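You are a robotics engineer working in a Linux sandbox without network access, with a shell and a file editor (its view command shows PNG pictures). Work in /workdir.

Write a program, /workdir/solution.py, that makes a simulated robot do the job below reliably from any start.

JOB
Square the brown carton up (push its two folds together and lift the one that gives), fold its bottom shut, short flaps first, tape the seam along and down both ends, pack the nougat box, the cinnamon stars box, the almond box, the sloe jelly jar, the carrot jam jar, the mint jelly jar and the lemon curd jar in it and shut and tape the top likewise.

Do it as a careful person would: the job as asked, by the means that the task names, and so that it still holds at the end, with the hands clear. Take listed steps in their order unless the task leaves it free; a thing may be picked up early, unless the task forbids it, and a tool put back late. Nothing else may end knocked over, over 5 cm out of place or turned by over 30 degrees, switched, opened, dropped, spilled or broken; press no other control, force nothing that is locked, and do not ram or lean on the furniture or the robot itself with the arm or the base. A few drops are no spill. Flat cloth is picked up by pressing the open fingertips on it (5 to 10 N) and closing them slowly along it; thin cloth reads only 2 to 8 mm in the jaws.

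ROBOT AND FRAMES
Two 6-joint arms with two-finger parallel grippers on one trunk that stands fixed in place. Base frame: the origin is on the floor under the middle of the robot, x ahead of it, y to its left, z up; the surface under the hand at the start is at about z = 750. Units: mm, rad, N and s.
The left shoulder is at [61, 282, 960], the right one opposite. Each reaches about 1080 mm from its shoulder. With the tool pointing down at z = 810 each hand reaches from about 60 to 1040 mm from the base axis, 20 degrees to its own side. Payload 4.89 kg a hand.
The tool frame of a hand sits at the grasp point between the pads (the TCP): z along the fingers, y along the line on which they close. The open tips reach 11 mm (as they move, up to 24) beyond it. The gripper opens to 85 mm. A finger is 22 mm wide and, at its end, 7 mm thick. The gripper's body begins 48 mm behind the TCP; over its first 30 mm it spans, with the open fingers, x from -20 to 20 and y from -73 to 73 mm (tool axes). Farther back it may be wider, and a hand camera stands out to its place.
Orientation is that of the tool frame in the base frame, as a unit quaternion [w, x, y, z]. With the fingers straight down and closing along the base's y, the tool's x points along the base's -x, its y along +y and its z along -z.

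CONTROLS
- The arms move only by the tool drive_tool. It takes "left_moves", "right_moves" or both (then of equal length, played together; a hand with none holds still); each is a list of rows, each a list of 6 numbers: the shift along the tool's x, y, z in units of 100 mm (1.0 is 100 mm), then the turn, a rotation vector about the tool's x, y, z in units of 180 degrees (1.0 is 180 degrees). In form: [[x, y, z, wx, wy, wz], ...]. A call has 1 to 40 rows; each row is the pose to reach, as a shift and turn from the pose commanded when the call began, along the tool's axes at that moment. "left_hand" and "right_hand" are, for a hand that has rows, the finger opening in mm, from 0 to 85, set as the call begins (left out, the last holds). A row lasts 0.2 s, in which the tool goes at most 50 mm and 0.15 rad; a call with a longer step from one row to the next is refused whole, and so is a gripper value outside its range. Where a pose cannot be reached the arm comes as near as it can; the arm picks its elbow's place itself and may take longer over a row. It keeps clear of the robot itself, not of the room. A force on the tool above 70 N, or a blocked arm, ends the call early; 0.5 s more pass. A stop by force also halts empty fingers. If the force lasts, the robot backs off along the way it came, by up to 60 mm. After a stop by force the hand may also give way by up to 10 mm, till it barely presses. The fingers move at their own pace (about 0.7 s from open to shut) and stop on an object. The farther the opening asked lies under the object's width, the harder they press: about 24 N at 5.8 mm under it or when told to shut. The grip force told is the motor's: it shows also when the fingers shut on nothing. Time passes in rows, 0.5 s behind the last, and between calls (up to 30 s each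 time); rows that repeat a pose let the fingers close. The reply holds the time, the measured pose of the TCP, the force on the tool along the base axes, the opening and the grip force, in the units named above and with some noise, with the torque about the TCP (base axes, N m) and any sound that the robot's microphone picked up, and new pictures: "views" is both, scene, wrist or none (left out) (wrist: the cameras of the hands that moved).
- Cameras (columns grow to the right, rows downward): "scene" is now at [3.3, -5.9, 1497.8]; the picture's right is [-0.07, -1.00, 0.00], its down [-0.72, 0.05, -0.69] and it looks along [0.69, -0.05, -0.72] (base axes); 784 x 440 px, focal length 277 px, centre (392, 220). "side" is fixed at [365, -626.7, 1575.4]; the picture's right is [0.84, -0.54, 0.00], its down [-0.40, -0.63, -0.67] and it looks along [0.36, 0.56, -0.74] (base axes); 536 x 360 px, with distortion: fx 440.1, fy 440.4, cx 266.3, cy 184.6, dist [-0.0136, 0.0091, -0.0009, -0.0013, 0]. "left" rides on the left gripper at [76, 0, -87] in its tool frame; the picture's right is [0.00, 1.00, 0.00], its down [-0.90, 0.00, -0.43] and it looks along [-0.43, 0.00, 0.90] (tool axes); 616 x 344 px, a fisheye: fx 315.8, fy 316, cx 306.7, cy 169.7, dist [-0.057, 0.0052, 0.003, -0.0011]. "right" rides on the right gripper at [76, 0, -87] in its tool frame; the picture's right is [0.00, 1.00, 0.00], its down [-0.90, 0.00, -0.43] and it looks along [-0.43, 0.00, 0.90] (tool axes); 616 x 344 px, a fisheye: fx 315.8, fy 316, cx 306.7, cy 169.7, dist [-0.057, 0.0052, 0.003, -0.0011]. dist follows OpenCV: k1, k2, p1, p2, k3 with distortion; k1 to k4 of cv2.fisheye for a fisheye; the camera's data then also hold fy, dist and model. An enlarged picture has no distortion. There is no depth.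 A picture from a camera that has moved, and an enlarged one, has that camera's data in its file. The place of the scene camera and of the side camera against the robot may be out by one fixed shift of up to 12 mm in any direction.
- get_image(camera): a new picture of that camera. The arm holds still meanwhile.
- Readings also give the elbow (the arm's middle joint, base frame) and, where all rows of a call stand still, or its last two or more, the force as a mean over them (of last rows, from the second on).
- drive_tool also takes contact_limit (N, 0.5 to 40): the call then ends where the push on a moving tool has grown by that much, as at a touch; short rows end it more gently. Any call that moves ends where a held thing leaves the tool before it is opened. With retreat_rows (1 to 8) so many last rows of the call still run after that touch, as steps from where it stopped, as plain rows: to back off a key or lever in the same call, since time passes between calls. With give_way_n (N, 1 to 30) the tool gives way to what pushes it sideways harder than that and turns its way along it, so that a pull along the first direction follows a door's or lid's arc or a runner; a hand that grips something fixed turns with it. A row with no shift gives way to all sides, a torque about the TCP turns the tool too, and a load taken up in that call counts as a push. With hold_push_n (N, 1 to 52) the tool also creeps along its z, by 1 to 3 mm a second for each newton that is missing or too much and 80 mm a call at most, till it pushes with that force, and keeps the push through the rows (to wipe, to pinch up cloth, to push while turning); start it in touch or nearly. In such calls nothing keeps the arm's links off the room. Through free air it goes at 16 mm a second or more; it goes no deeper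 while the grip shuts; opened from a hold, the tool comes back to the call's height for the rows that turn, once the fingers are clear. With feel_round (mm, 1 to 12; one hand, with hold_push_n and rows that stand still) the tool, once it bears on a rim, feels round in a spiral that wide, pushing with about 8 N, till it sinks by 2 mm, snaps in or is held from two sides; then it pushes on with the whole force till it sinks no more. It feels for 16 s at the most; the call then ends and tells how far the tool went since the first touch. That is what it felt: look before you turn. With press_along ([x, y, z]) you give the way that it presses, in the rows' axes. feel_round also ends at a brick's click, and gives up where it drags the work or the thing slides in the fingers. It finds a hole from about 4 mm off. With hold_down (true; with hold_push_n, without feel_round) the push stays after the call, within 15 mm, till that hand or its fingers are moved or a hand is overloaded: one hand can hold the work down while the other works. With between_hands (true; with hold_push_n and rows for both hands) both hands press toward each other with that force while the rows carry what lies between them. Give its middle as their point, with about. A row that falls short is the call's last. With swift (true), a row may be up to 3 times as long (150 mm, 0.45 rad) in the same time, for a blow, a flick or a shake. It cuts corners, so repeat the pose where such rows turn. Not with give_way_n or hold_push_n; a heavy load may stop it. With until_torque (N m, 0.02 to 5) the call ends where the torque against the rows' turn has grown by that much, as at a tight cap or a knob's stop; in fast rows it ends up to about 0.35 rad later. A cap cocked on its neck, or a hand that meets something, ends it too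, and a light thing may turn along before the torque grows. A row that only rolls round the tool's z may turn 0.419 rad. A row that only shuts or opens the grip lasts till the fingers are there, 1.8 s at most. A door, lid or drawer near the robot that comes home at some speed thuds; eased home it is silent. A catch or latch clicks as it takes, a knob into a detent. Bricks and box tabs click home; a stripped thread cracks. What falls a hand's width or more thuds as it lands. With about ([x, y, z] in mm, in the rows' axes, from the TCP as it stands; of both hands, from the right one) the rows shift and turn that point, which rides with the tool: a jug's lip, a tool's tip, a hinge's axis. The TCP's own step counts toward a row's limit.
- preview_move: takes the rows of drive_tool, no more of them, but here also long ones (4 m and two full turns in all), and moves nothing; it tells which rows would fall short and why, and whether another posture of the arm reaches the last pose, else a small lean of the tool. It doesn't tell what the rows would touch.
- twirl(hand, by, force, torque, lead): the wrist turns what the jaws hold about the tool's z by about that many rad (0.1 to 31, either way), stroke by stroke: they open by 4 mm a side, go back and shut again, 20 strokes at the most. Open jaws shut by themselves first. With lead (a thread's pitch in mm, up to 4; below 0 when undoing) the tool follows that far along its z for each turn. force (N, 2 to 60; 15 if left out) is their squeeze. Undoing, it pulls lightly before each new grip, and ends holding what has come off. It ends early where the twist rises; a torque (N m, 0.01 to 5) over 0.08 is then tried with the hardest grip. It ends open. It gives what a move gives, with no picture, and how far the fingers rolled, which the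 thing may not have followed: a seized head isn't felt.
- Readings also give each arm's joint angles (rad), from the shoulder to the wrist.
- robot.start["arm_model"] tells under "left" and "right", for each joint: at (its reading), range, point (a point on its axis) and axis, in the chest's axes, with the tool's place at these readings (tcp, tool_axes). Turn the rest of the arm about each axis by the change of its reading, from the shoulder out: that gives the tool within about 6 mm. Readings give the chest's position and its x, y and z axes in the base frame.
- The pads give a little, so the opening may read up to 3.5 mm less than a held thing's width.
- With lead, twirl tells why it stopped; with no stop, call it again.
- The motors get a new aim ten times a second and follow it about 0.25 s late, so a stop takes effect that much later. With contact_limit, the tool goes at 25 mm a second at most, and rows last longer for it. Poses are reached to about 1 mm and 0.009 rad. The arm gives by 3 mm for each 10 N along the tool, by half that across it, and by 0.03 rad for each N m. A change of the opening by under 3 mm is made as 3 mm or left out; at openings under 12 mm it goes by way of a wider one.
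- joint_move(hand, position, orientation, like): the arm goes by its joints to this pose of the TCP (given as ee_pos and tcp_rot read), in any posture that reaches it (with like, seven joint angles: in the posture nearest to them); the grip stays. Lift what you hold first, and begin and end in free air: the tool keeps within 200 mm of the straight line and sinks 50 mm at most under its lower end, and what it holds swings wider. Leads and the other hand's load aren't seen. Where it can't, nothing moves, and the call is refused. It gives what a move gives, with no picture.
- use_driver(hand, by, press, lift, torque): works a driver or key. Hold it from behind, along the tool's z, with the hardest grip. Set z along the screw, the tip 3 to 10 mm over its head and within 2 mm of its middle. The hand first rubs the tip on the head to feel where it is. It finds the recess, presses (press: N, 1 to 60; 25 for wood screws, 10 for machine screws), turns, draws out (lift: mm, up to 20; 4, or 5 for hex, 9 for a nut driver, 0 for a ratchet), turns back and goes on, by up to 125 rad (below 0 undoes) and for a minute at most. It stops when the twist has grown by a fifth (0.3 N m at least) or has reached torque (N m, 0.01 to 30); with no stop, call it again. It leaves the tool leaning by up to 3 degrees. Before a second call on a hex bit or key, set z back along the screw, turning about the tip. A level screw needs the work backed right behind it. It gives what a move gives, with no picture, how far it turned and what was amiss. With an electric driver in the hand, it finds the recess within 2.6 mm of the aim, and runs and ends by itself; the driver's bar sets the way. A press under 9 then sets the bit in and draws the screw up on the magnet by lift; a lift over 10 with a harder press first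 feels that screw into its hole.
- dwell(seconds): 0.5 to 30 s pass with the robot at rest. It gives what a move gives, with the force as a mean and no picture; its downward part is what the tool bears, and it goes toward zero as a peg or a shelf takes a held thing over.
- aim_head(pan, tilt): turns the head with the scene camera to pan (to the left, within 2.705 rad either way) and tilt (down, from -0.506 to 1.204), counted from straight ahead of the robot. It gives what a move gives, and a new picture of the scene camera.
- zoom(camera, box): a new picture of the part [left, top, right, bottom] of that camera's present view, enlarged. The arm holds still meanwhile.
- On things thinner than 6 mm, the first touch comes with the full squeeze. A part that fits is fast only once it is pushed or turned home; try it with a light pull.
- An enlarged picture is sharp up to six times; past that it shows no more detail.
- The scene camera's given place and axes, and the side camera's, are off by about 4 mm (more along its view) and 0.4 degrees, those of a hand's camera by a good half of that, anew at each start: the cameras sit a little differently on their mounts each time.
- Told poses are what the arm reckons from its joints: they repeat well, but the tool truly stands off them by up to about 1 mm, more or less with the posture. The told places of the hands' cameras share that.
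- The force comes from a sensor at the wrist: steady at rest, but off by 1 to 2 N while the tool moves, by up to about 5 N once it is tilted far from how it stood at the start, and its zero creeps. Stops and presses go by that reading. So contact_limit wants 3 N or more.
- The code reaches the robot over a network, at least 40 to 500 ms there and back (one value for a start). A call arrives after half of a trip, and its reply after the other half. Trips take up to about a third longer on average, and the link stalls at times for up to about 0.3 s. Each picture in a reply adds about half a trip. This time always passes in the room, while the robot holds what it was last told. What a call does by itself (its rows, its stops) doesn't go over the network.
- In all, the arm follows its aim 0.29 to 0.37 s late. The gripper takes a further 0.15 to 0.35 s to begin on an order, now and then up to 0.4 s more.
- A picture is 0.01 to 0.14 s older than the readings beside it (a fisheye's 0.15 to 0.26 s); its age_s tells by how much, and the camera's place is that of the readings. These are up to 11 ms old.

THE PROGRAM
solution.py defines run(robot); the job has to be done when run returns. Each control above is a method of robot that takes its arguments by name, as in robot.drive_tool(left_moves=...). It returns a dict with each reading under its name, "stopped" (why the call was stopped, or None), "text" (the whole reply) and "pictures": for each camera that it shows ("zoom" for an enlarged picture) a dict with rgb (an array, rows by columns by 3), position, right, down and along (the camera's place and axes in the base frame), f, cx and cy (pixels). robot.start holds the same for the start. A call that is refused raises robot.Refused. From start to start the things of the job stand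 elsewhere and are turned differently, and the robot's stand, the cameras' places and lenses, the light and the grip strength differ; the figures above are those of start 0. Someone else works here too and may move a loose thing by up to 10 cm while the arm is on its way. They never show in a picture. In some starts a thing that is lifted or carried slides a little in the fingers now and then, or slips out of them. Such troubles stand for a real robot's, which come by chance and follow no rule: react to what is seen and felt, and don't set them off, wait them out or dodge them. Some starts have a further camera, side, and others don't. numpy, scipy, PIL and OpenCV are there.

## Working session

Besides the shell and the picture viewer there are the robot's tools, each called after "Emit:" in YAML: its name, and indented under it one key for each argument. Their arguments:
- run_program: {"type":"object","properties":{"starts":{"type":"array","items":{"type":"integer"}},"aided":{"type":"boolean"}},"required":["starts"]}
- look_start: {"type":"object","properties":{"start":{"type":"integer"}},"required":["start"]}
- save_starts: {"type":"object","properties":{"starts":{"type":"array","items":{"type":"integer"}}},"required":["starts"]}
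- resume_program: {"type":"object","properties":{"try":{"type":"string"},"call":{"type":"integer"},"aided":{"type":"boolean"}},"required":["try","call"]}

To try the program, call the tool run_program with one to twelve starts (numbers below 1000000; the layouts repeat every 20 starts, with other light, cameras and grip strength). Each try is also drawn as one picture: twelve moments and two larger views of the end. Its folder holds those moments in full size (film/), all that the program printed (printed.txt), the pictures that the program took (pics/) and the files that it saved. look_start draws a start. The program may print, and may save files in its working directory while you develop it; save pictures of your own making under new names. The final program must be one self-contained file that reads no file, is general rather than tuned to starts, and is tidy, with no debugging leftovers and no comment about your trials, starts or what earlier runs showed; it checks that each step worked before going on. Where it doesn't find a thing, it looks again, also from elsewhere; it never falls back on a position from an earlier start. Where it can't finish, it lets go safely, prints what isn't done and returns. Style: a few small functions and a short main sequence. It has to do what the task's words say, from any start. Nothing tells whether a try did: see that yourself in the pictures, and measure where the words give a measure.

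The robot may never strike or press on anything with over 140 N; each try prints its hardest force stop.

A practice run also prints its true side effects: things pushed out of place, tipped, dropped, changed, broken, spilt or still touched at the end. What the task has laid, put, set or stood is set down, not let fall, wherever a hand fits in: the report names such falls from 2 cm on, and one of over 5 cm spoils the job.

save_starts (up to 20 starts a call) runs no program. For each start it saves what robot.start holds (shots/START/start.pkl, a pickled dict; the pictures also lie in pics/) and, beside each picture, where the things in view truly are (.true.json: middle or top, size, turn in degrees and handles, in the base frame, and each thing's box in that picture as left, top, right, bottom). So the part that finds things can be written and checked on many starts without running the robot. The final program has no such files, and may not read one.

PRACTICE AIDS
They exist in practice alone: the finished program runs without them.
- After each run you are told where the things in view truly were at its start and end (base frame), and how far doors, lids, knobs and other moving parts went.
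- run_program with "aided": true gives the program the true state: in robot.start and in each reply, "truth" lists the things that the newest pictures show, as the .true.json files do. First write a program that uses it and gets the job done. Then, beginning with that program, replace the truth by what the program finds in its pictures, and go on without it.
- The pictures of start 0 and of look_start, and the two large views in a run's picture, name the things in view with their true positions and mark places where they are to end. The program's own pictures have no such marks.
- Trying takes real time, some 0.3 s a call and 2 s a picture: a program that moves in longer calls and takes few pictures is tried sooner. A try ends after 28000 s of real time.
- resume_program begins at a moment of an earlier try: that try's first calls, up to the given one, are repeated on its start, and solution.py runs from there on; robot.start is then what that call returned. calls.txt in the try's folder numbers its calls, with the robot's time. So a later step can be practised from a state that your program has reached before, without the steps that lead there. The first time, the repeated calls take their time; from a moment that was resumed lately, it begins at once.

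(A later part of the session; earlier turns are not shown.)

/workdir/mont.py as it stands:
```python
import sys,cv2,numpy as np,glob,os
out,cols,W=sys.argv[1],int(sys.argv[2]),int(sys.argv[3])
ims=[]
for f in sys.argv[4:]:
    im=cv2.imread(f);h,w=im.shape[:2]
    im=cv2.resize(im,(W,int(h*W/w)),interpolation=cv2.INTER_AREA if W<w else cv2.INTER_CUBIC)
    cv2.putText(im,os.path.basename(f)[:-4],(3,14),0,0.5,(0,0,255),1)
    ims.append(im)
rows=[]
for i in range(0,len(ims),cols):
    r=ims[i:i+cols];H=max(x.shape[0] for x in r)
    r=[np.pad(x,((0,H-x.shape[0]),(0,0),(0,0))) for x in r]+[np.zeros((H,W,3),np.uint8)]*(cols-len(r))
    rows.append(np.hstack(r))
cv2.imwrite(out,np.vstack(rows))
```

Emit:
run_program:
  starts: [4,14]
  aided: true

```text
start 4: the program ran to its end; ended at 111 s after 43 calls; force stops 0; side effects: pc carton front bottom is still touched; pc gun is still touched; picture: runs/021_start4/film.png
truly, at the start (base frame, mm): nougat box middle [575.0, -384.0, 792.0], turned 121.0 degrees; brown carton inside top [563.0, 87.0, 838.0], turned -90.0 degrees; cinnamon stars box middle [703.0, -401.0, 792.0], turned -118.0 degrees; almond box middle [769.0, -380.0, 792.0], turned -90.0 degrees; sloe jelly jar middle [752.0, 327.0, 794.0], turned -151.0 degrees; carrot jam jar middle [567.0, 358.0, 794.0], turned 178.0 degrees; mint jelly jar middle [667.0, 311.0, 794.0], turned -127.0 degrees; lemon curd jar middle [763.0, 242.0, 794.0], turned -109.0 degrees; red tape gun middle [608.0, -254.0, 791.0], turned 3.0 degrees; brown carton back wall middle [605.0, -58.0, 773.0], turned to 178.0 degrees (shut 90.0, open 0.0); brown carton back top flap middle [690.0, -58.0, 773.0], turned to 0.0 degrees (shut 90.0, open 0.0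); brown carton back bottom flap middle [520.0, -58.0, 773.0], turned to 0.0 degrees (shut 90.0, open 0.0); parcel work board middle [615.0, -30.0, 756.0], turned -90.0 degrees; carton leaflet middle [905.0, -30.0, 883.0], turned -90.0 degrees; brown carton left bottom flap middle [524.0, 120.0, 770.0], turned to 0.0 degrees (shut 90.0, open 0.0); brown carton left wall middle [605.0, 120.0, 770.0], turned to 2.0 degrees (shut 90.0, open 0.0)
truly, at the end (base frame, mm): brown carton middle [545.0, -84.0, 883.0], turned -7.0 degrees; nougat box middle [575.0, -384.0, 792.0], turned 121.0 degrees; brown carton inside top [555.0, -11.0, 926.0], turned -7.0 degrees; cinnamon stars box middle [703.0, -401.0, 792.0], turned -118.0 degrees; almond box middle [769.0, -380.0, 792.0], turned -90.0 degrees; sloe jelly jar middle [752.0, 327.0, 794.0], turned -151.0 degrees; carrot jam jar middle [567.0, 358.0, 794.0], turned 178.0 degrees; mint jelly jar middle [667.0, 311.0, 794.0], turned -127.0 degrees; lemon curd jar middle [763.0, 242.0, 794.0], turned -109.0 degrees; brown carton left bottom flap middle [486.0, -2.0, 928.0], turned to 89.7 degrees (shut 90.0, open 0.0); red tape gun middle [582.0, -7.0, 1093.0], turned 11.0 degrees; brown carton left wall middle [449.0, 3.0, 883.0], turned to 89.5 degrees (shut 90.0, open 0.0); brown carton back bottom flap middle [561.0, 26.0, 932.0], turned to 90.0 degrees (shut 90.0, open 0.0); brown carton front bottom flap middle [549.0, -52.0, 949.0], turned to 61.7 degrees (shut 90.0, open 0.0); brown carton back wall middle [565.0, 63.0, 883.0], turned to 90.5 degrees (shut 90.0, open 0.0); brown carton right bottom flap middle [625.0, -19.0, 928.0], turned to 89.7 degrees (shut 90.0, open 0.0)
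truly, parts that move: brown carton back wall turns from 90 (shut) to 0 (open) degrees: 178 at the start, 87.1 to 178 on the way, 90.5 at the end; brown carton back top flap turns from 90 (shut) to 0 (open) degrees: 0 at the start, 0 to 1.5 on the way, 1.4 at the end; brown carton back bottom flap turns from 90 (shut) to 0 (open) degrees: 0 at the start, -1.4 to 90.5 on the way, 90 at the end; brown carton left bottom flap turns from 90 (shut) to 0 (open) degrees: 0 at the start, -1.1 to 98.4 on the way, 89.7 at the end; brown carton left wall turns from 90 (shut) to 0 (open) degrees: 2 at the start, 2 to 92.9 on the way, 89.5 at the end; brown carton left top flap turns from 90 (shut) to 0 (open) degrees: 0 at the start, 0 to 0 on the way, 0 at the end; brown carton front bottom flap turns from 90 (shut) to 0 (open) degrees: 0 at the start, -1.5 to 90.3 on the way, 61.7 at the end; brown carton front top flap turns from 90 (shut) to 0 (open) degrees: 0 at the start, -1.3 to 0.3 on the way, 0.3 at the end
3. 883.] -8.0
long 1 t=62.5 w=465 L [563.6, 31.5, 956.8] F[0.8, 2.0, 17.4] w0.0 | R [556.4, -33.2, 932.0] F[-1.1, -3.0, 2.2] w85.6 | 
      carton[550, -86, 883] y-8 t90 carton inside[560, -12, 926] y-8 t Kbf=90 rbf=99 lbf=98 Kw=88 lw=92
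long 2 t=69.5 w=524 L [563.3, 30.1, 957.0] F[1.0, -1.5, 17.6] w0.0 | R [550.7, -56.8, 958.1] F[0.1, 3.0, 7.0] w0.0 | 
      carton[550, -87, 883] y-8 t90 carton inside[560, -13, 926] y-8 t Kbf=90 fbf=90 Kw=88 lbf=90 lw=92
creased t=72.2 w=544 L [574.1, 112.4, 1059.6] F[0.5, 0.2, 0.3] w0.0 | R [539.1, -139.6, 1059.9] F[-0.4, 0.0, -0.1] w0.0 | 
      carton[548, -86, 883] y-7 t90 carton inside[557, -12, 926] y-7 t Kbf=50 fbf=47 Kw=90 rbf=87 lbf=87 rw=90 lw=90
standing [557. -12. 883.] -7.0
held t=80.0 w=588 L [485.5, -4.1, 954.2] F[1.1, 1.1, 17.1] w58.0 | R [538.9, -139.7, 1060.2] F[-0.2, 0.4, 0.1] w0.0 | 
      carton[548, -86, 883] y-7 t90 carton inside[557, -13, 926] y-7 t lbf=90 lw=90 fbf=90 Kbf=90 Kw=90
gun t=91.2 w=670 L [485.5, -4.4, 954.2] F[0.9, 0.8, 16.7] w58.0 | R [534.7, -315.1, 972.2] F[0.3, 1.0, -4.5] w22.0 | 
      carton[548, -87, 883] y-7 t90 carton inside[557, -13, 926] y-7 t lbf=90 lw=90 fbf=90 Kbf=90 red tape gun[609, -293, 961] y3.0 t9 Kw=90
standing [557. -13. 883.] -7.0
ready t=97.1 w=721 L [485.5, -4.4, 954.2] F[1.0, 0.8, 17.3] w58.0 | R [716.2, -34.2, 1090.8] F[-0.8, 0.1, -4.1] w22.0 | 
wall t=99.4 w=741 L [485.4, -4.4, 954.1] F[0.5, 1.2, 17.2] w58.0 | R [689.2, -31.4, 1091.1] F[5.1, -0.7, -4.2] w22.0 | 
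      carton[548, -87, 883] y-7 t90 carton inside[557, -13, 926] y-7 t lbf=90 lw=90 fbf=90 Kbf=90 red tape gun[714, -24, 1017] y51.0 t99 Kw=90
wall top t=102.5 w=771 L [485.2, -4.3, 954.1] F[0.0, 0.8, 16.9] w58.4 | R [689.5, -31.7, 1142.7] F[3.6, -0.3, -5.1] w22.0 | 
top t=106.5 w=808 L [485.1, -4.3, 954.1] F[0.6, 1.2, 16.5] w58.4 | R [528.4, -11.7, 1149.3] F[1.0, -0.2, 5.9] w22.0 | 
      carton[547, -87, 883] y-7 t90 carton inside[556, -13, 926] y-7 t lbf=90 lw=90 fbf=90 Kbf=90 red tape gun[582, -7, 1093] y10.0 t97 Kw=90 rbf=90
FAILED stopped in row 3 (left hand): the held thing left the tool; the commanded pose is now the measured one t=109.9 w=835 L [464.9, 18.3, 988.6] F[0.9, 0.4, 0.2] w56.4 | R [527.8, -11.5, 1150.3] F[0.0, 0.3, -1.3] w22.0 | ['stopped in row 3 (left hand): the held thing left the tool; the commanded pose is now the measured one']
      carton[545, -84, 883] y-7 t90 carton inside[555, -11, 926] y-7 t lbf=90 red tape gun[582, -7, 1093] y11.0 t97 lw=90 Kbf=90 fbf=62 Kw=90 rbf=90

start 14: the program ran to its end; ended at 99 s after 45 calls; force stops 0; side effects: pc carton back bottom is still touched; pc carton front bottom is still touched; pc gun is still touched; picture: runs/021_start14/film.png
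truly, at the start (base frame, mm): brown carton middle [649.0, 102.0, 764.0], turned -90.0 degrees; nougat box middle [612.0, -365.0, 792.0], turned 34.0 degrees; brown carton inside top [607.0, 102.0, 838.0], turned -90.0 degrees; cinnamon stars box middle [745.0, -366.0, 792.0], turned -90.0 degrees; almond box middle [811.0, -367.0, 792.0], turned -90.0 degrees; sloe jelly jar middle [827.0, 370.0, 794.0], turned 162.0 degrees; carrot jam jar middle [615.0, 295.0, 794.0], turned -74.0 degrees; mint jelly jar middle [539.0, 282.0, 794.0], turned 78.0 degrees; lemon curd jar middle [718.0, 270.0, 794.0], turned -20.0 degrees; red tape gun middle [651.0, -240.0, 791.0], turned 3.0 degrees; brown carton right bottom flap middle [567.0, -76.0, 766.0], turned to -0.0 degrees (shut 90.0, open 0.0); brown carton left wall middle [649.0, 134.0, 770.0], turned to 2.0 degrees (shut 90.0, open 0.0); brown carton left top flap middle [730.0, 134.0, 770.0], turned to 0.0 degrees (shut 90.0, open 0.0); brown carton back bottom flap middle [563.0, -43.0, 773.0], turned to 0.0 degrees (shut 90.0, open 0.0); brown carton right wall middle [648.0, -76.0, 766.0], turned to 2.0 degrees (shut 90.0, open 0.0); brown carton left bottom flap middle [568.0, 135.0, 770.0], turned to 0.0 degrees (shut 90.0, open 0.0)
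truly, at the end (base frame, mm): brown carton middle [519.0, -34.0, 883.0], turned -7.0 degrees; nougat box middle [612.0, -365.0, 792.0], turned 34.0 degrees; brown carton inside top [527.0, 40.0, 926.0], turned -7.0 degrees; cinnamon stars box middle [745.0, -366.0, 792.0], turned -90.0 degrees; almond box middle [811.0, -367.0, 792.0], turned -90.0 degrees; sloe jelly jar middle [827.0, 370.0, 794.0], turned 162.0 degrees; carrot jam jar middle [615.0, 295.0, 794.0], turned -74.0 degrees; mint jelly jar middle [539.0, 282.0, 794.0], turned 78.0 degrees; lemon curd jar middle [718.0, 270.0, 794.0], turned -20.0 degrees; brown carton back bottom flap middle [533.0, 85.0, 954.0], turned to 52.8 degrees (shut 90.0, open 0.0); brown carton front bottom flap middle [522.0, -3.0, 952.0], turned to 55.6 degrees (shut 90.0, open 0.0); brown carton left bottom flap middle [458.0, 49.0, 929.0], turned to 87.4 degrees (shut 90.0, open 0.0); red tape gun middle [689.0, 1.0, 1074.0], turned 58.0 degrees; brown carton right bottom flap middle [597.0, 32.0, 930.0], turned to 87.2 degrees (shut 90.0, open 0.0); brown carton back wall middle [537.0, 114.0, 883.0], turned to 90.2 degrees (shut 90.0, open 0.0); brown carton left wall middle [422.0, 53.0, 883.0], turned to 89.8 degrees (shut 90.0, open 0.0)
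truly, parts that move: brown carton right bottom flap turns from 90 (shut) to 0 (open) degrees: -0 at the start, -0.5 to 98.9 on the way, 87.2 at the end; brown carton left wall turns from 90 (shut) to 0 (open) degrees: 2 at the start, 2 to 92.9 on the way, 89.8 at the end; brown carton left top flap turns from 90 (shut) to 0 (open) degrees: 0 at the start, -0.7 to 0 on the way, -0.7 at the end; brown carton back bottom flap turns from 90 (shut) to 0 (open) degrees: 0 at the start, -1.5 to 90.5 on the way, 52.8 at the end; brown carton right wall turns from 90 (shut) to 0 (open) degrees: 2 at the start, 2 to 92.9 on the way, 90 at the end; brown carton left bottom flap turns from 90 (shut) to 0 (open) degrees: 0 at the start, 0 to 97.9 on the way, 87.4 at the end; brown carton back wall turns from 90 (shut) to 0 (open) degrees: 178 at the start, 87.1 to 178 on the way, 90.2 at the end; brown carton front bottom flap turns from 90 (shut) to 0 (open) degrees: 0 at the start, -1 to 90.3 on the way, 55.6 at the end
.3, 958.8] F[0.0, 6.2, 8.4] w0.0 | 
      carton[598, -67, 883] y-5 t90 carton inside[605, 7, 926] y-5 t Kbf=90 fbf=88 Kw=88 lbf=90 rbf=90 rw=92 lw=92
creased t=65.9 w=503 L [614.2, 132.5, 1060.2] F[-0.2, -1.0, -0.8] w0.0 | R [588.4, -120.3, 1060.3] F[-0.8, 3.6, 1.1] w0.0 | 
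      carton[596, -66, 883] y-5 t90 carton inside[602, 8, 926] y-5 t fbf=44 Kbf=50 Kw=90 rbf=87 lbf=87 rw=90 lw=90
standing [602.   8. 883.] -5.0
held t=73.7 w=549 L [529.8, 14.0, 953.8] F[1.9, 0.3, 16.9] w58.1 | R [588.2, -120.2, 1060.7] F[-0.6, 3.1, 1.2] w0.0 | 
      carton[596, -67, 883] y-5 t90 carton inside[602, 7, 926] y-5 t lbf=90 lw=90 Kbf=90 fbf=90 Kw=90 rbf=90
gun t=83.0 w=615 L [529.7, 13.8, 953.8] F[1.5, -0.2, 16.7] w58.1 | R [579.7, -300.4, 971.7] F[-2.9, 0.3, -6.6] w22.0 | 
      carton[596, -68, 883] y-5 t90 carton inside[602, 6, 926] y-5 t lbf=90 lw=90 Kbf=90 fbf=90 red tape gun[652, -279, 961] y3.0 t9 Kw=90 rbf=90
standing [602.    6.5 883. ] -5.0
ready t=88.0 w=659 L [529.7, 14.2, 953.8] F[1.9, -0.7, 16.8] w58.1 | R [761.7, -9.8, 1091.4] F[-1.7, 3.2, -2.3] w22.0 | 
wall t=90.1 w=674 L [529.5, 14.2, 953.8] F[1.1, -0.3, 16.7] w58.1 | R [735.2, -7.7, 1092.4] F[3.7, 4.2, -2.8] w22.0 | 
      carton[596, -67, 883] y-5 t90 carton inside[602, 7, 926] y-5 t lbf=90 lw=90 Kbf=90 fbf=90 red tape gun[760, 1, 1021] y55.0 t99 Kw=90 rbf=90
wall top t=92.5 w=695 L [529.4, 14.3, 953.7] F[0.7, 0.0, 16.7] w58.5 | R [734.9, -8.1, 1143.7] F[2.6, 3.5, -2.6] w22.0 | 
corner t=94.3 w=712 L [529.3, 14.3, 953.7] F[1.0, -0.2, 16.8] w58.5 | R [727.9, -7.3, 1160.2] F[-0.3, 3.1, -0.4] w22.0 | 
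   crept [ 2.8 -1.9 -4.9] t=97.1 w=736 L [529.0, 14.1, 953.7] F[0.1, -0.3, 17.1] w58.5 | R [670.4, -3.1, 1155.0] F[6.4, 3.6, 3.3] w31.2 | ['heard: rip']
top t=97.1 w=736 L [529.0, 14.1, 953.7] F[0.1, -0.3, 17.1] w58.5 | R [670.4, -3.1, 1155.0] F[6.4, 3.6, 3.3] w31.2 | ['heard: rip']
      carton[595, -68, 883] y-4 t90 carton inside[601, 6, 926] y-4 t lbf=90 lw=90 Kbf=90 fbf=90 red tape gun[713, 1, 1090] y7.0 t90 Kw=90 rbf=90
FAILED stopped in row 4 (left hand): the held thing left the tool; the commanded pose is now the measured one t=98.9 w=753 L [511.8, 44.9, 988.5] F[0.2, -1.0, 1.1] w55.5 | R [668.5, -2.0, 1150.7] F[-0.6, 4.1, -2.6] w22.0 | ['heard: rip', 'stopped in row 4 (left hand): the held thing left the tool; the commanded pose is now the measured one']
      carton[519, -34, 883] y-7 t90 carton inside[527, 40, 926] y-7 t Kbf=53 fbf=56 lbf=87 red tape gun[689, 1, 1074] y58.0 t94 rbf=87 Kw=90 lw=90
```

```bash
cd /workdir; for s in 4 14; do sed -n 4,12p runs/021_start$s/printed.txt | cut -c1-230; cat runs/021_start$s/calls.txt | tail -22 | tr '\n' ';'; echo; done; python3 mont.py v/a.png 3 520 runs/021_start4/pics/*_zoom.png runs/021_start14/pics/*_zoom.png
```

```text
pinched t=24.5 w=188 L [502.2, 74.8, 812.2] F[1.2, -0.1, 0.0] w3.6 | R [502.2, -124.8, 799.6] F[-1.1, 0.6, -0.5] w3.6 | 
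down t=35.2 w=285 L [527.3, 102.7, 996.1] F[-1.7, 0.7, 0.0] w3.6 | R [511.5, -111.0, 999.0] F[-0.5, -1.1, 1.5] w3.6 | ["stopped in row 3 (left hand): the force on the tool changed by as much as was asked; the commanded pose now li
      carton[450, -4, 885] y-90 t90 carton inside[525, -4, 927] y-90 t lw=90 rw=90 Kw=90
yawed t=48.1 w=379 L [426.7, 106.3, 1076.7] F[0.8, 0.9, 0.5] w49.6 | R [614.6, -195.9, 1069.9] F[-0.2, -0.2, 0.1] w44.0 | 
      carton[552, -72, 883] y6 t90 carton inside[544, 2, 926] y6 t lw=84 Kw=96 rw=84
standing [552.5   2.5 883. ] 6.0
shorts t=55.3 w=414 L [480.2, -0.8, 950.9] F[-0.2, -0.4, 3.3] w0.0 | R [557.0, -32.2, 933.6] F[2.6, 0.0, 4.0] w85.2 | 
      carton[550, -87, 883] y-8 t90 carton inside[560, -14, 926] y-8 t lbf=98 rbf=97 lw=92 Kw=88
standing [557. -13. 883.] -8.0
22 70.0 s get_image;23 72.2 s drive_tool;24 72.7 s get_image;25 78.5 s drive_tool;26 80.0 s drive_tool;27 80.4 s get_image;28 84.3 s drive_tool;29 86.2 s drive_tool;30 88.5 s drive_tool;31 91.2 s drive_tool;32 91.7 s get_image;33 97.1 s drive_tool;34 99.4 s drive_tool;35 99.8 s get_image;36 102.5 s drive_tool;37 103.0 s zoom;38 106.5 s drive_tool;39 107.0 s get_image;40 107.6 s zoom;41 109.9 s drive_tool;42 110.4 s get_image;43 111.0 s zoom;
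pinched t=22.7 w=179 L [544.6, 89.9, 810.2] F[0.4, -1.1, 1.4] w3.4 | R [545.5, -109.4, 797.9] F[-1.1, 3.4, 1.3] w3.4 | 
down t=32.7 w=271 L [571.6, 117.0, 997.8] F[0.3, -0.4, -0.1] w3.4 | R [555.6, -97.0, 998.1] F[1.6, -1.0, 2.6] w3.4 | ["stopped in row 2 (left hand): the force on the tool changed by as much as was asked; the commanded pose now lie
      carton[492, 10, 883] y-90 t90 carton inside[567, 10, 926] y-90 t lw=90 rw=90 Kw=90
yawed t=43.9 w=356 L [470.5, 122.7, 1078.3] F[-0.2, -1.2, -0.1] w50.2 | R [658.9, -179.9, 1069.9] F[-0.6, 1.6, 0.0] w44.1 | 
      carton[597, -52, 883] y8 t90 carton inside[587, 22, 926] y8 t lw=82 Kw=98 red tape gun[651, -240, 791] y3.0 t0
standing [596.5  22.5 883. ] 8.0
shorts t=50.4 w=388 L [524.1, 17.1, 951.2] F[-0.5, -1.3, 3.5] w0.0 | R [602.1, -11.5, 934.2] F[-0.3, 1.1, 4.8] w85.1 | 
      carton[598, -68, 883] y-6 t90 carton inside[605, 6, 926] y-6 t lbf=97 rbf=97 lw=92 Kw=88 rw=92
standing [602.   6. 883.] -6.0
24 65.9 s drive_tool;25 66.0 s get_image;26 71.4 s drive_tool;27 73.7 s drive_tool;28 73.8 s get_image;29 77.3 s drive_tool;30 78.9 s drive_tool;31 80.9 s drive_tool;32 83.0 s drive_tool;33 83.1 s get_image;34 88.0 s drive_tool;35 90.1 s drive_tool;36 90.2 s get_image;37 92.5 s drive_tool;38 92.6 s zoom;39 94.3 s drive_tool;40 97.1 s drive_tool;41 97.2 s get_image;42 97.5 s zoom;43 98.9 s drive_tool;44 99.0 s get_image;45 99.2 s zoom;
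```

View /workdir/v/a.png

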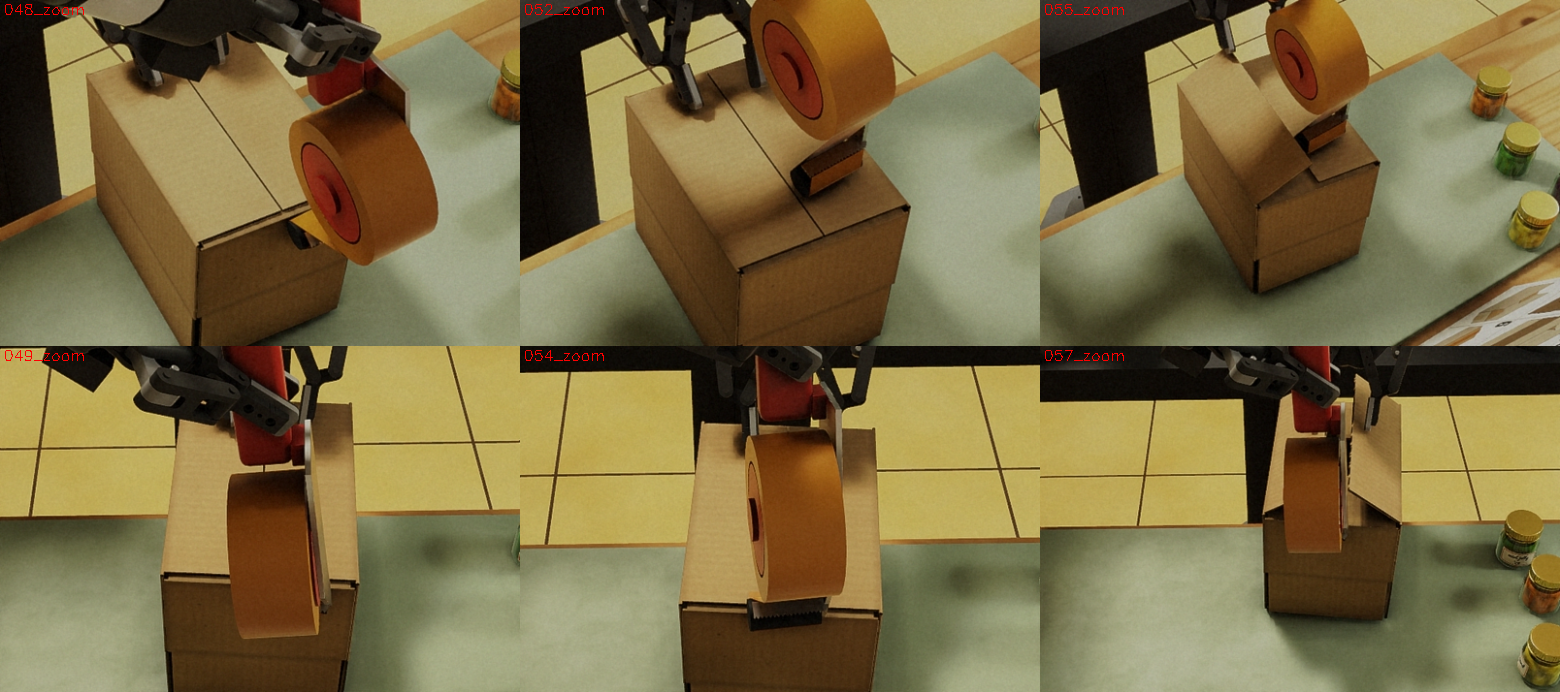

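```bash
cd /workdir; python3 - <<'E'
import cv2,numpy as np
a=cv2.imread('runs/021_start14/pics/054_zoom.png');b=cv2.imread('runs/021_start14/pics/057_zoom.png');c=cv2.imread('runs/021_start4/pics/052_zoom.png');print(a.shape)
g=lambda im:(255*(im/255.)**.6).astype('uint8')
h,w=a.shape[:2]
o=[cv2.resize(g(a[int(h*.55):,int(w*.3):int(w*.75)]),(750,500),interpolation=cv2.INTER_CUBIC),cv2.resize(g(b[int(h*.3):int(h*.75),int(w*.35):int(w*.8)]),(750,500),interpolation=cv2.INTER_CUBIC)]
f=cv2.imread('runs/021_start14/film.png')[620:];f=cv2.resize(f,(1500,int(f.shape[0]*1500/f.shape[1])))
cv2.imwrite('v/a.png',np.vstack([np.hstack(o),f]))
E
```

```text
(357, 536, 3)
```

View /workdir/v/a.png

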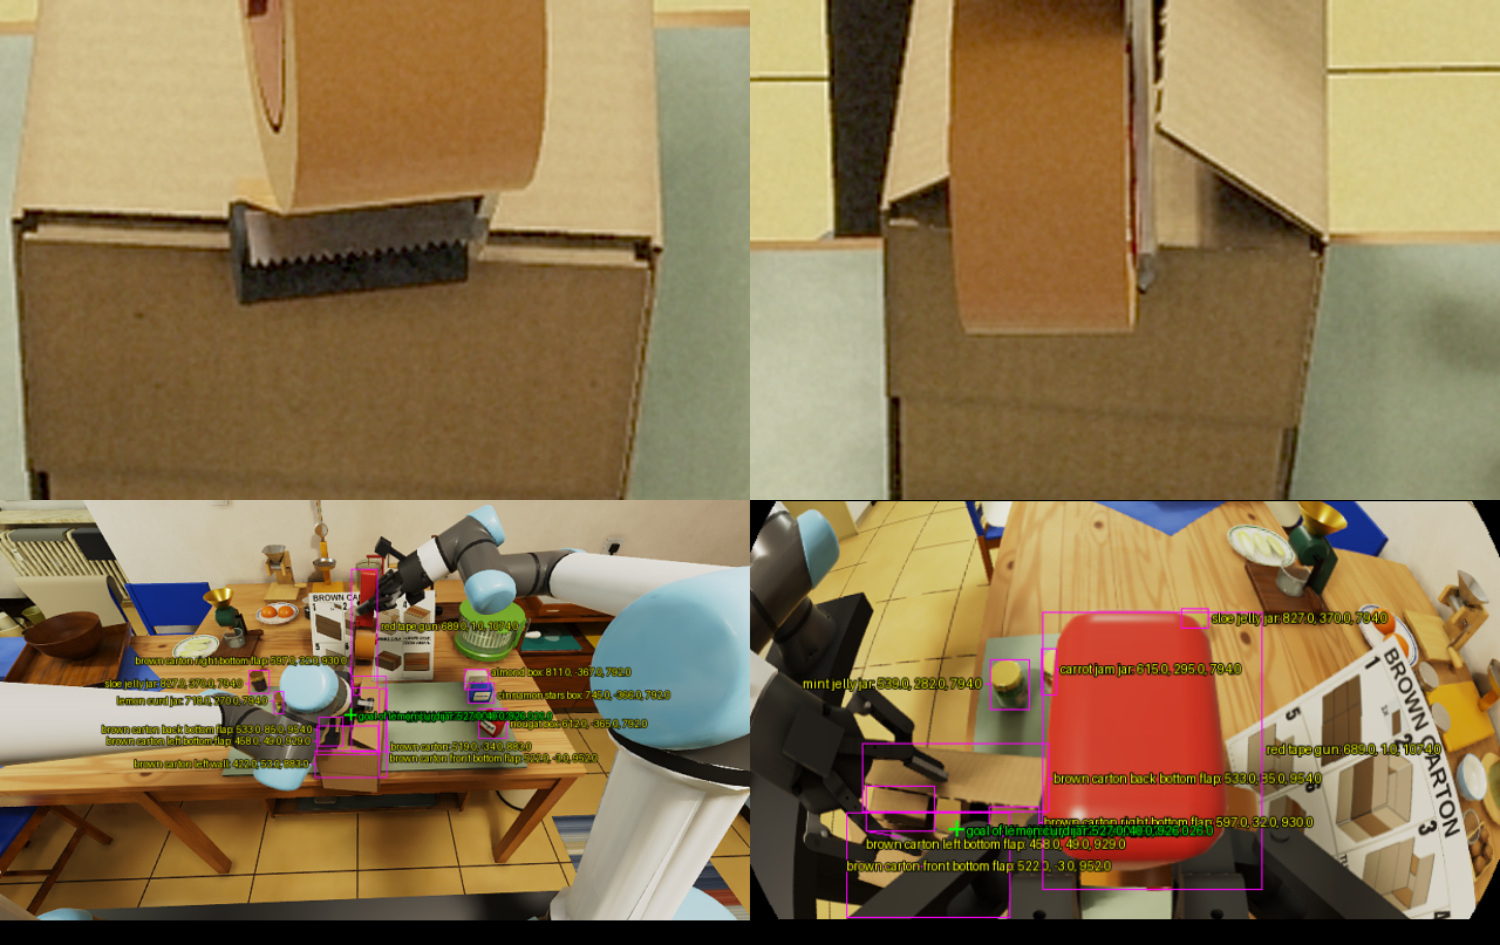

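```bash
cd /workdir; ls; ls n runs; cat n/lib.py
```

```text
__pycache__
clr.py
dev
fake.py
mk.sh
mont.py
n
off.py
pics
runs
shots
solution.py
start0
t1.py
v
n:
dbg.py
lib.py
open.py
pv.py
shut.py
x1.py

runs:
002_start0
003_start0
004_start0
005_start3
006_start3
007_start3
008_start3
009_start0
009_start2
009_start3
010_start2
010_start3
011_start3
012_start3
013_start3
014_start3
015_start3
016_start3
016_start4
017_start4
018_start14
018_start4
019_start14
019_start4
020_start14
021_start14
021_start4
import cv2
import numpy as np
from scipy.spatial.transform import Rotation

HANDS = ('left', 'right')
SIDE = {'left': 1, 'right': -1}


class Failed(Exception):
    """A step did not work."""


# ---------------------------------------------------------------- poses (4 x 4, mm and degrees)

def shift(x=0.0, y=0.0, z=0.0):
    pose = np.eye(4)
    pose[:3, 3] = x, y, z
    return pose


def turn(axis, degrees):
    pose = np.eye(4)
    pose[:3, :3] = Rotation.from_euler(axis, degrees, degrees=True).as_matrix()
    return pose


def sin(degrees):
    return np.sin(np.radians(degrees))


def cos(degrees):
    return np.cos(np.radians(degrees))


def rotvec(a, b):
    return Rotation.from_matrix(a[:3, :3].T @ b[:3, :3]).as_rotvec()


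def blend(a, b, part):
    pose = a.copy()
    pose[:3, 3] += part * (b - a)[:3, 3]
    pose[:3, :3] = a[:3, :3] @ Rotation.from_rotvec(part * rotvec(a, b)).as_matrix()
    return pose


def tip(opening=0):
    """From the fingertips back to the TCP."""
    return shift(z=13 * (opening / 85) ** 2 - 24)


DOWN = turn('y', 180)
inv = np.linalg.inv


# ---------------------------------------------------------------- the two arms

class Arms:
    def __init__(self, robot):
        self.robot = robot
        self.reply = robot.start
        self.aim = {hand: self.pose(hand) for hand in HANDS}

    def pose(self, hand):
        pose = shift(*self.reply[hand + '_ee_pos'])
        pose[:3, :3] = Rotation.from_quat(np.roll(self.reply[hand + '_tcp_rot'], -1)).as_matrix()
        return pose

    def force(self, hand):
        return np.array(self.reply[hand + '_ft_force'])

    def width(self, hand):
        return self.reply[hand + '_gripper_width']

    def sync(self, *hands):
        for hand in hands:
            self.aim[hand] = self.pose(hand)

    def move(self, left=None, right=None, grip=None, step=48, **options):
        """Take the hands through their poses side by side; true if a touch ended the move."""
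        goals = {hand: list(np.reshape(poses, (-1, 4, 4)))
                 for hand, poses in zip(HANDS, (left, right)) if poses is not None}
        rows = {hand: [self.aim[hand]] for hand in goals}
        for k in range(max(map(len, goals.values()))):
            legs = {hand: (rows[hand][-1], poses[min(k, len(poses) - 1)]) for hand, poses in goals.items()}
            count = int(max(max(np.linalg.norm((b - a)[:3, 3]) / step, np.linalg.norm(rotvec(a, b)) / 0.145)
                            for a, b in legs.values())) + 1
            for hand, (a, b) in legs.items():
                rows[hand] += [blend(a, b, (i + 1) / count) for i in range(count)]
        grips = {hand + '_hand': float(opening) for hand, opening in (grip or {}).items()}
        for first in range(1, len(rows[hand]), 40):
            if self.drive({hand: poses[first:first + 40] for hand, poses in rows.items()}, **grips, **options):
                return True
            grips = {}
        return False

    def drive(self, rows, **options):
        for hand, poses in rows.items():
            start = self.aim[hand]
            options[hand + '_moves'] = [[*map(float, (inv(start) @ pose)[:3, 3] / 100),
                                         *map(float, rotvec(start, pose) / np.pi)] for pose in poses]
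        self.reply = self.robot.drive_tool(**options)
        stopped = self.reply['stopped']
        if 'out of reach' in self.reply['text']:
            stopped = 'a pose was out of reach'
        if stopped and 'as much as was asked' not in stopped:
            self.sync(*HANDS)
            raise Failed(stopped)
        for hand, poses in rows.items():
            self.aim[hand] = poses[-1].copy()
            if stopped:
                self.aim[hand][:3, 3] = self.reply[hand + '_ee_pos']
        return bool(stopped)

    def moved(self, hand, x=0.0, y=0.0, z=0.0):
        return shift(x, y, z) @ self.aim[hand]

    def press_down(self, hand, newtons):
        """Go down till the hand bears on the work with about that force."""
        for _ in range(3):
            missing = newtons - self.force(hand)[2]
            if abs(missing) < 0.2 * newtons:
                return
            self.move(**{hand: [self.moved(hand, z=-np.clip(0.35 * missing, -5, 5))] * 2})
```

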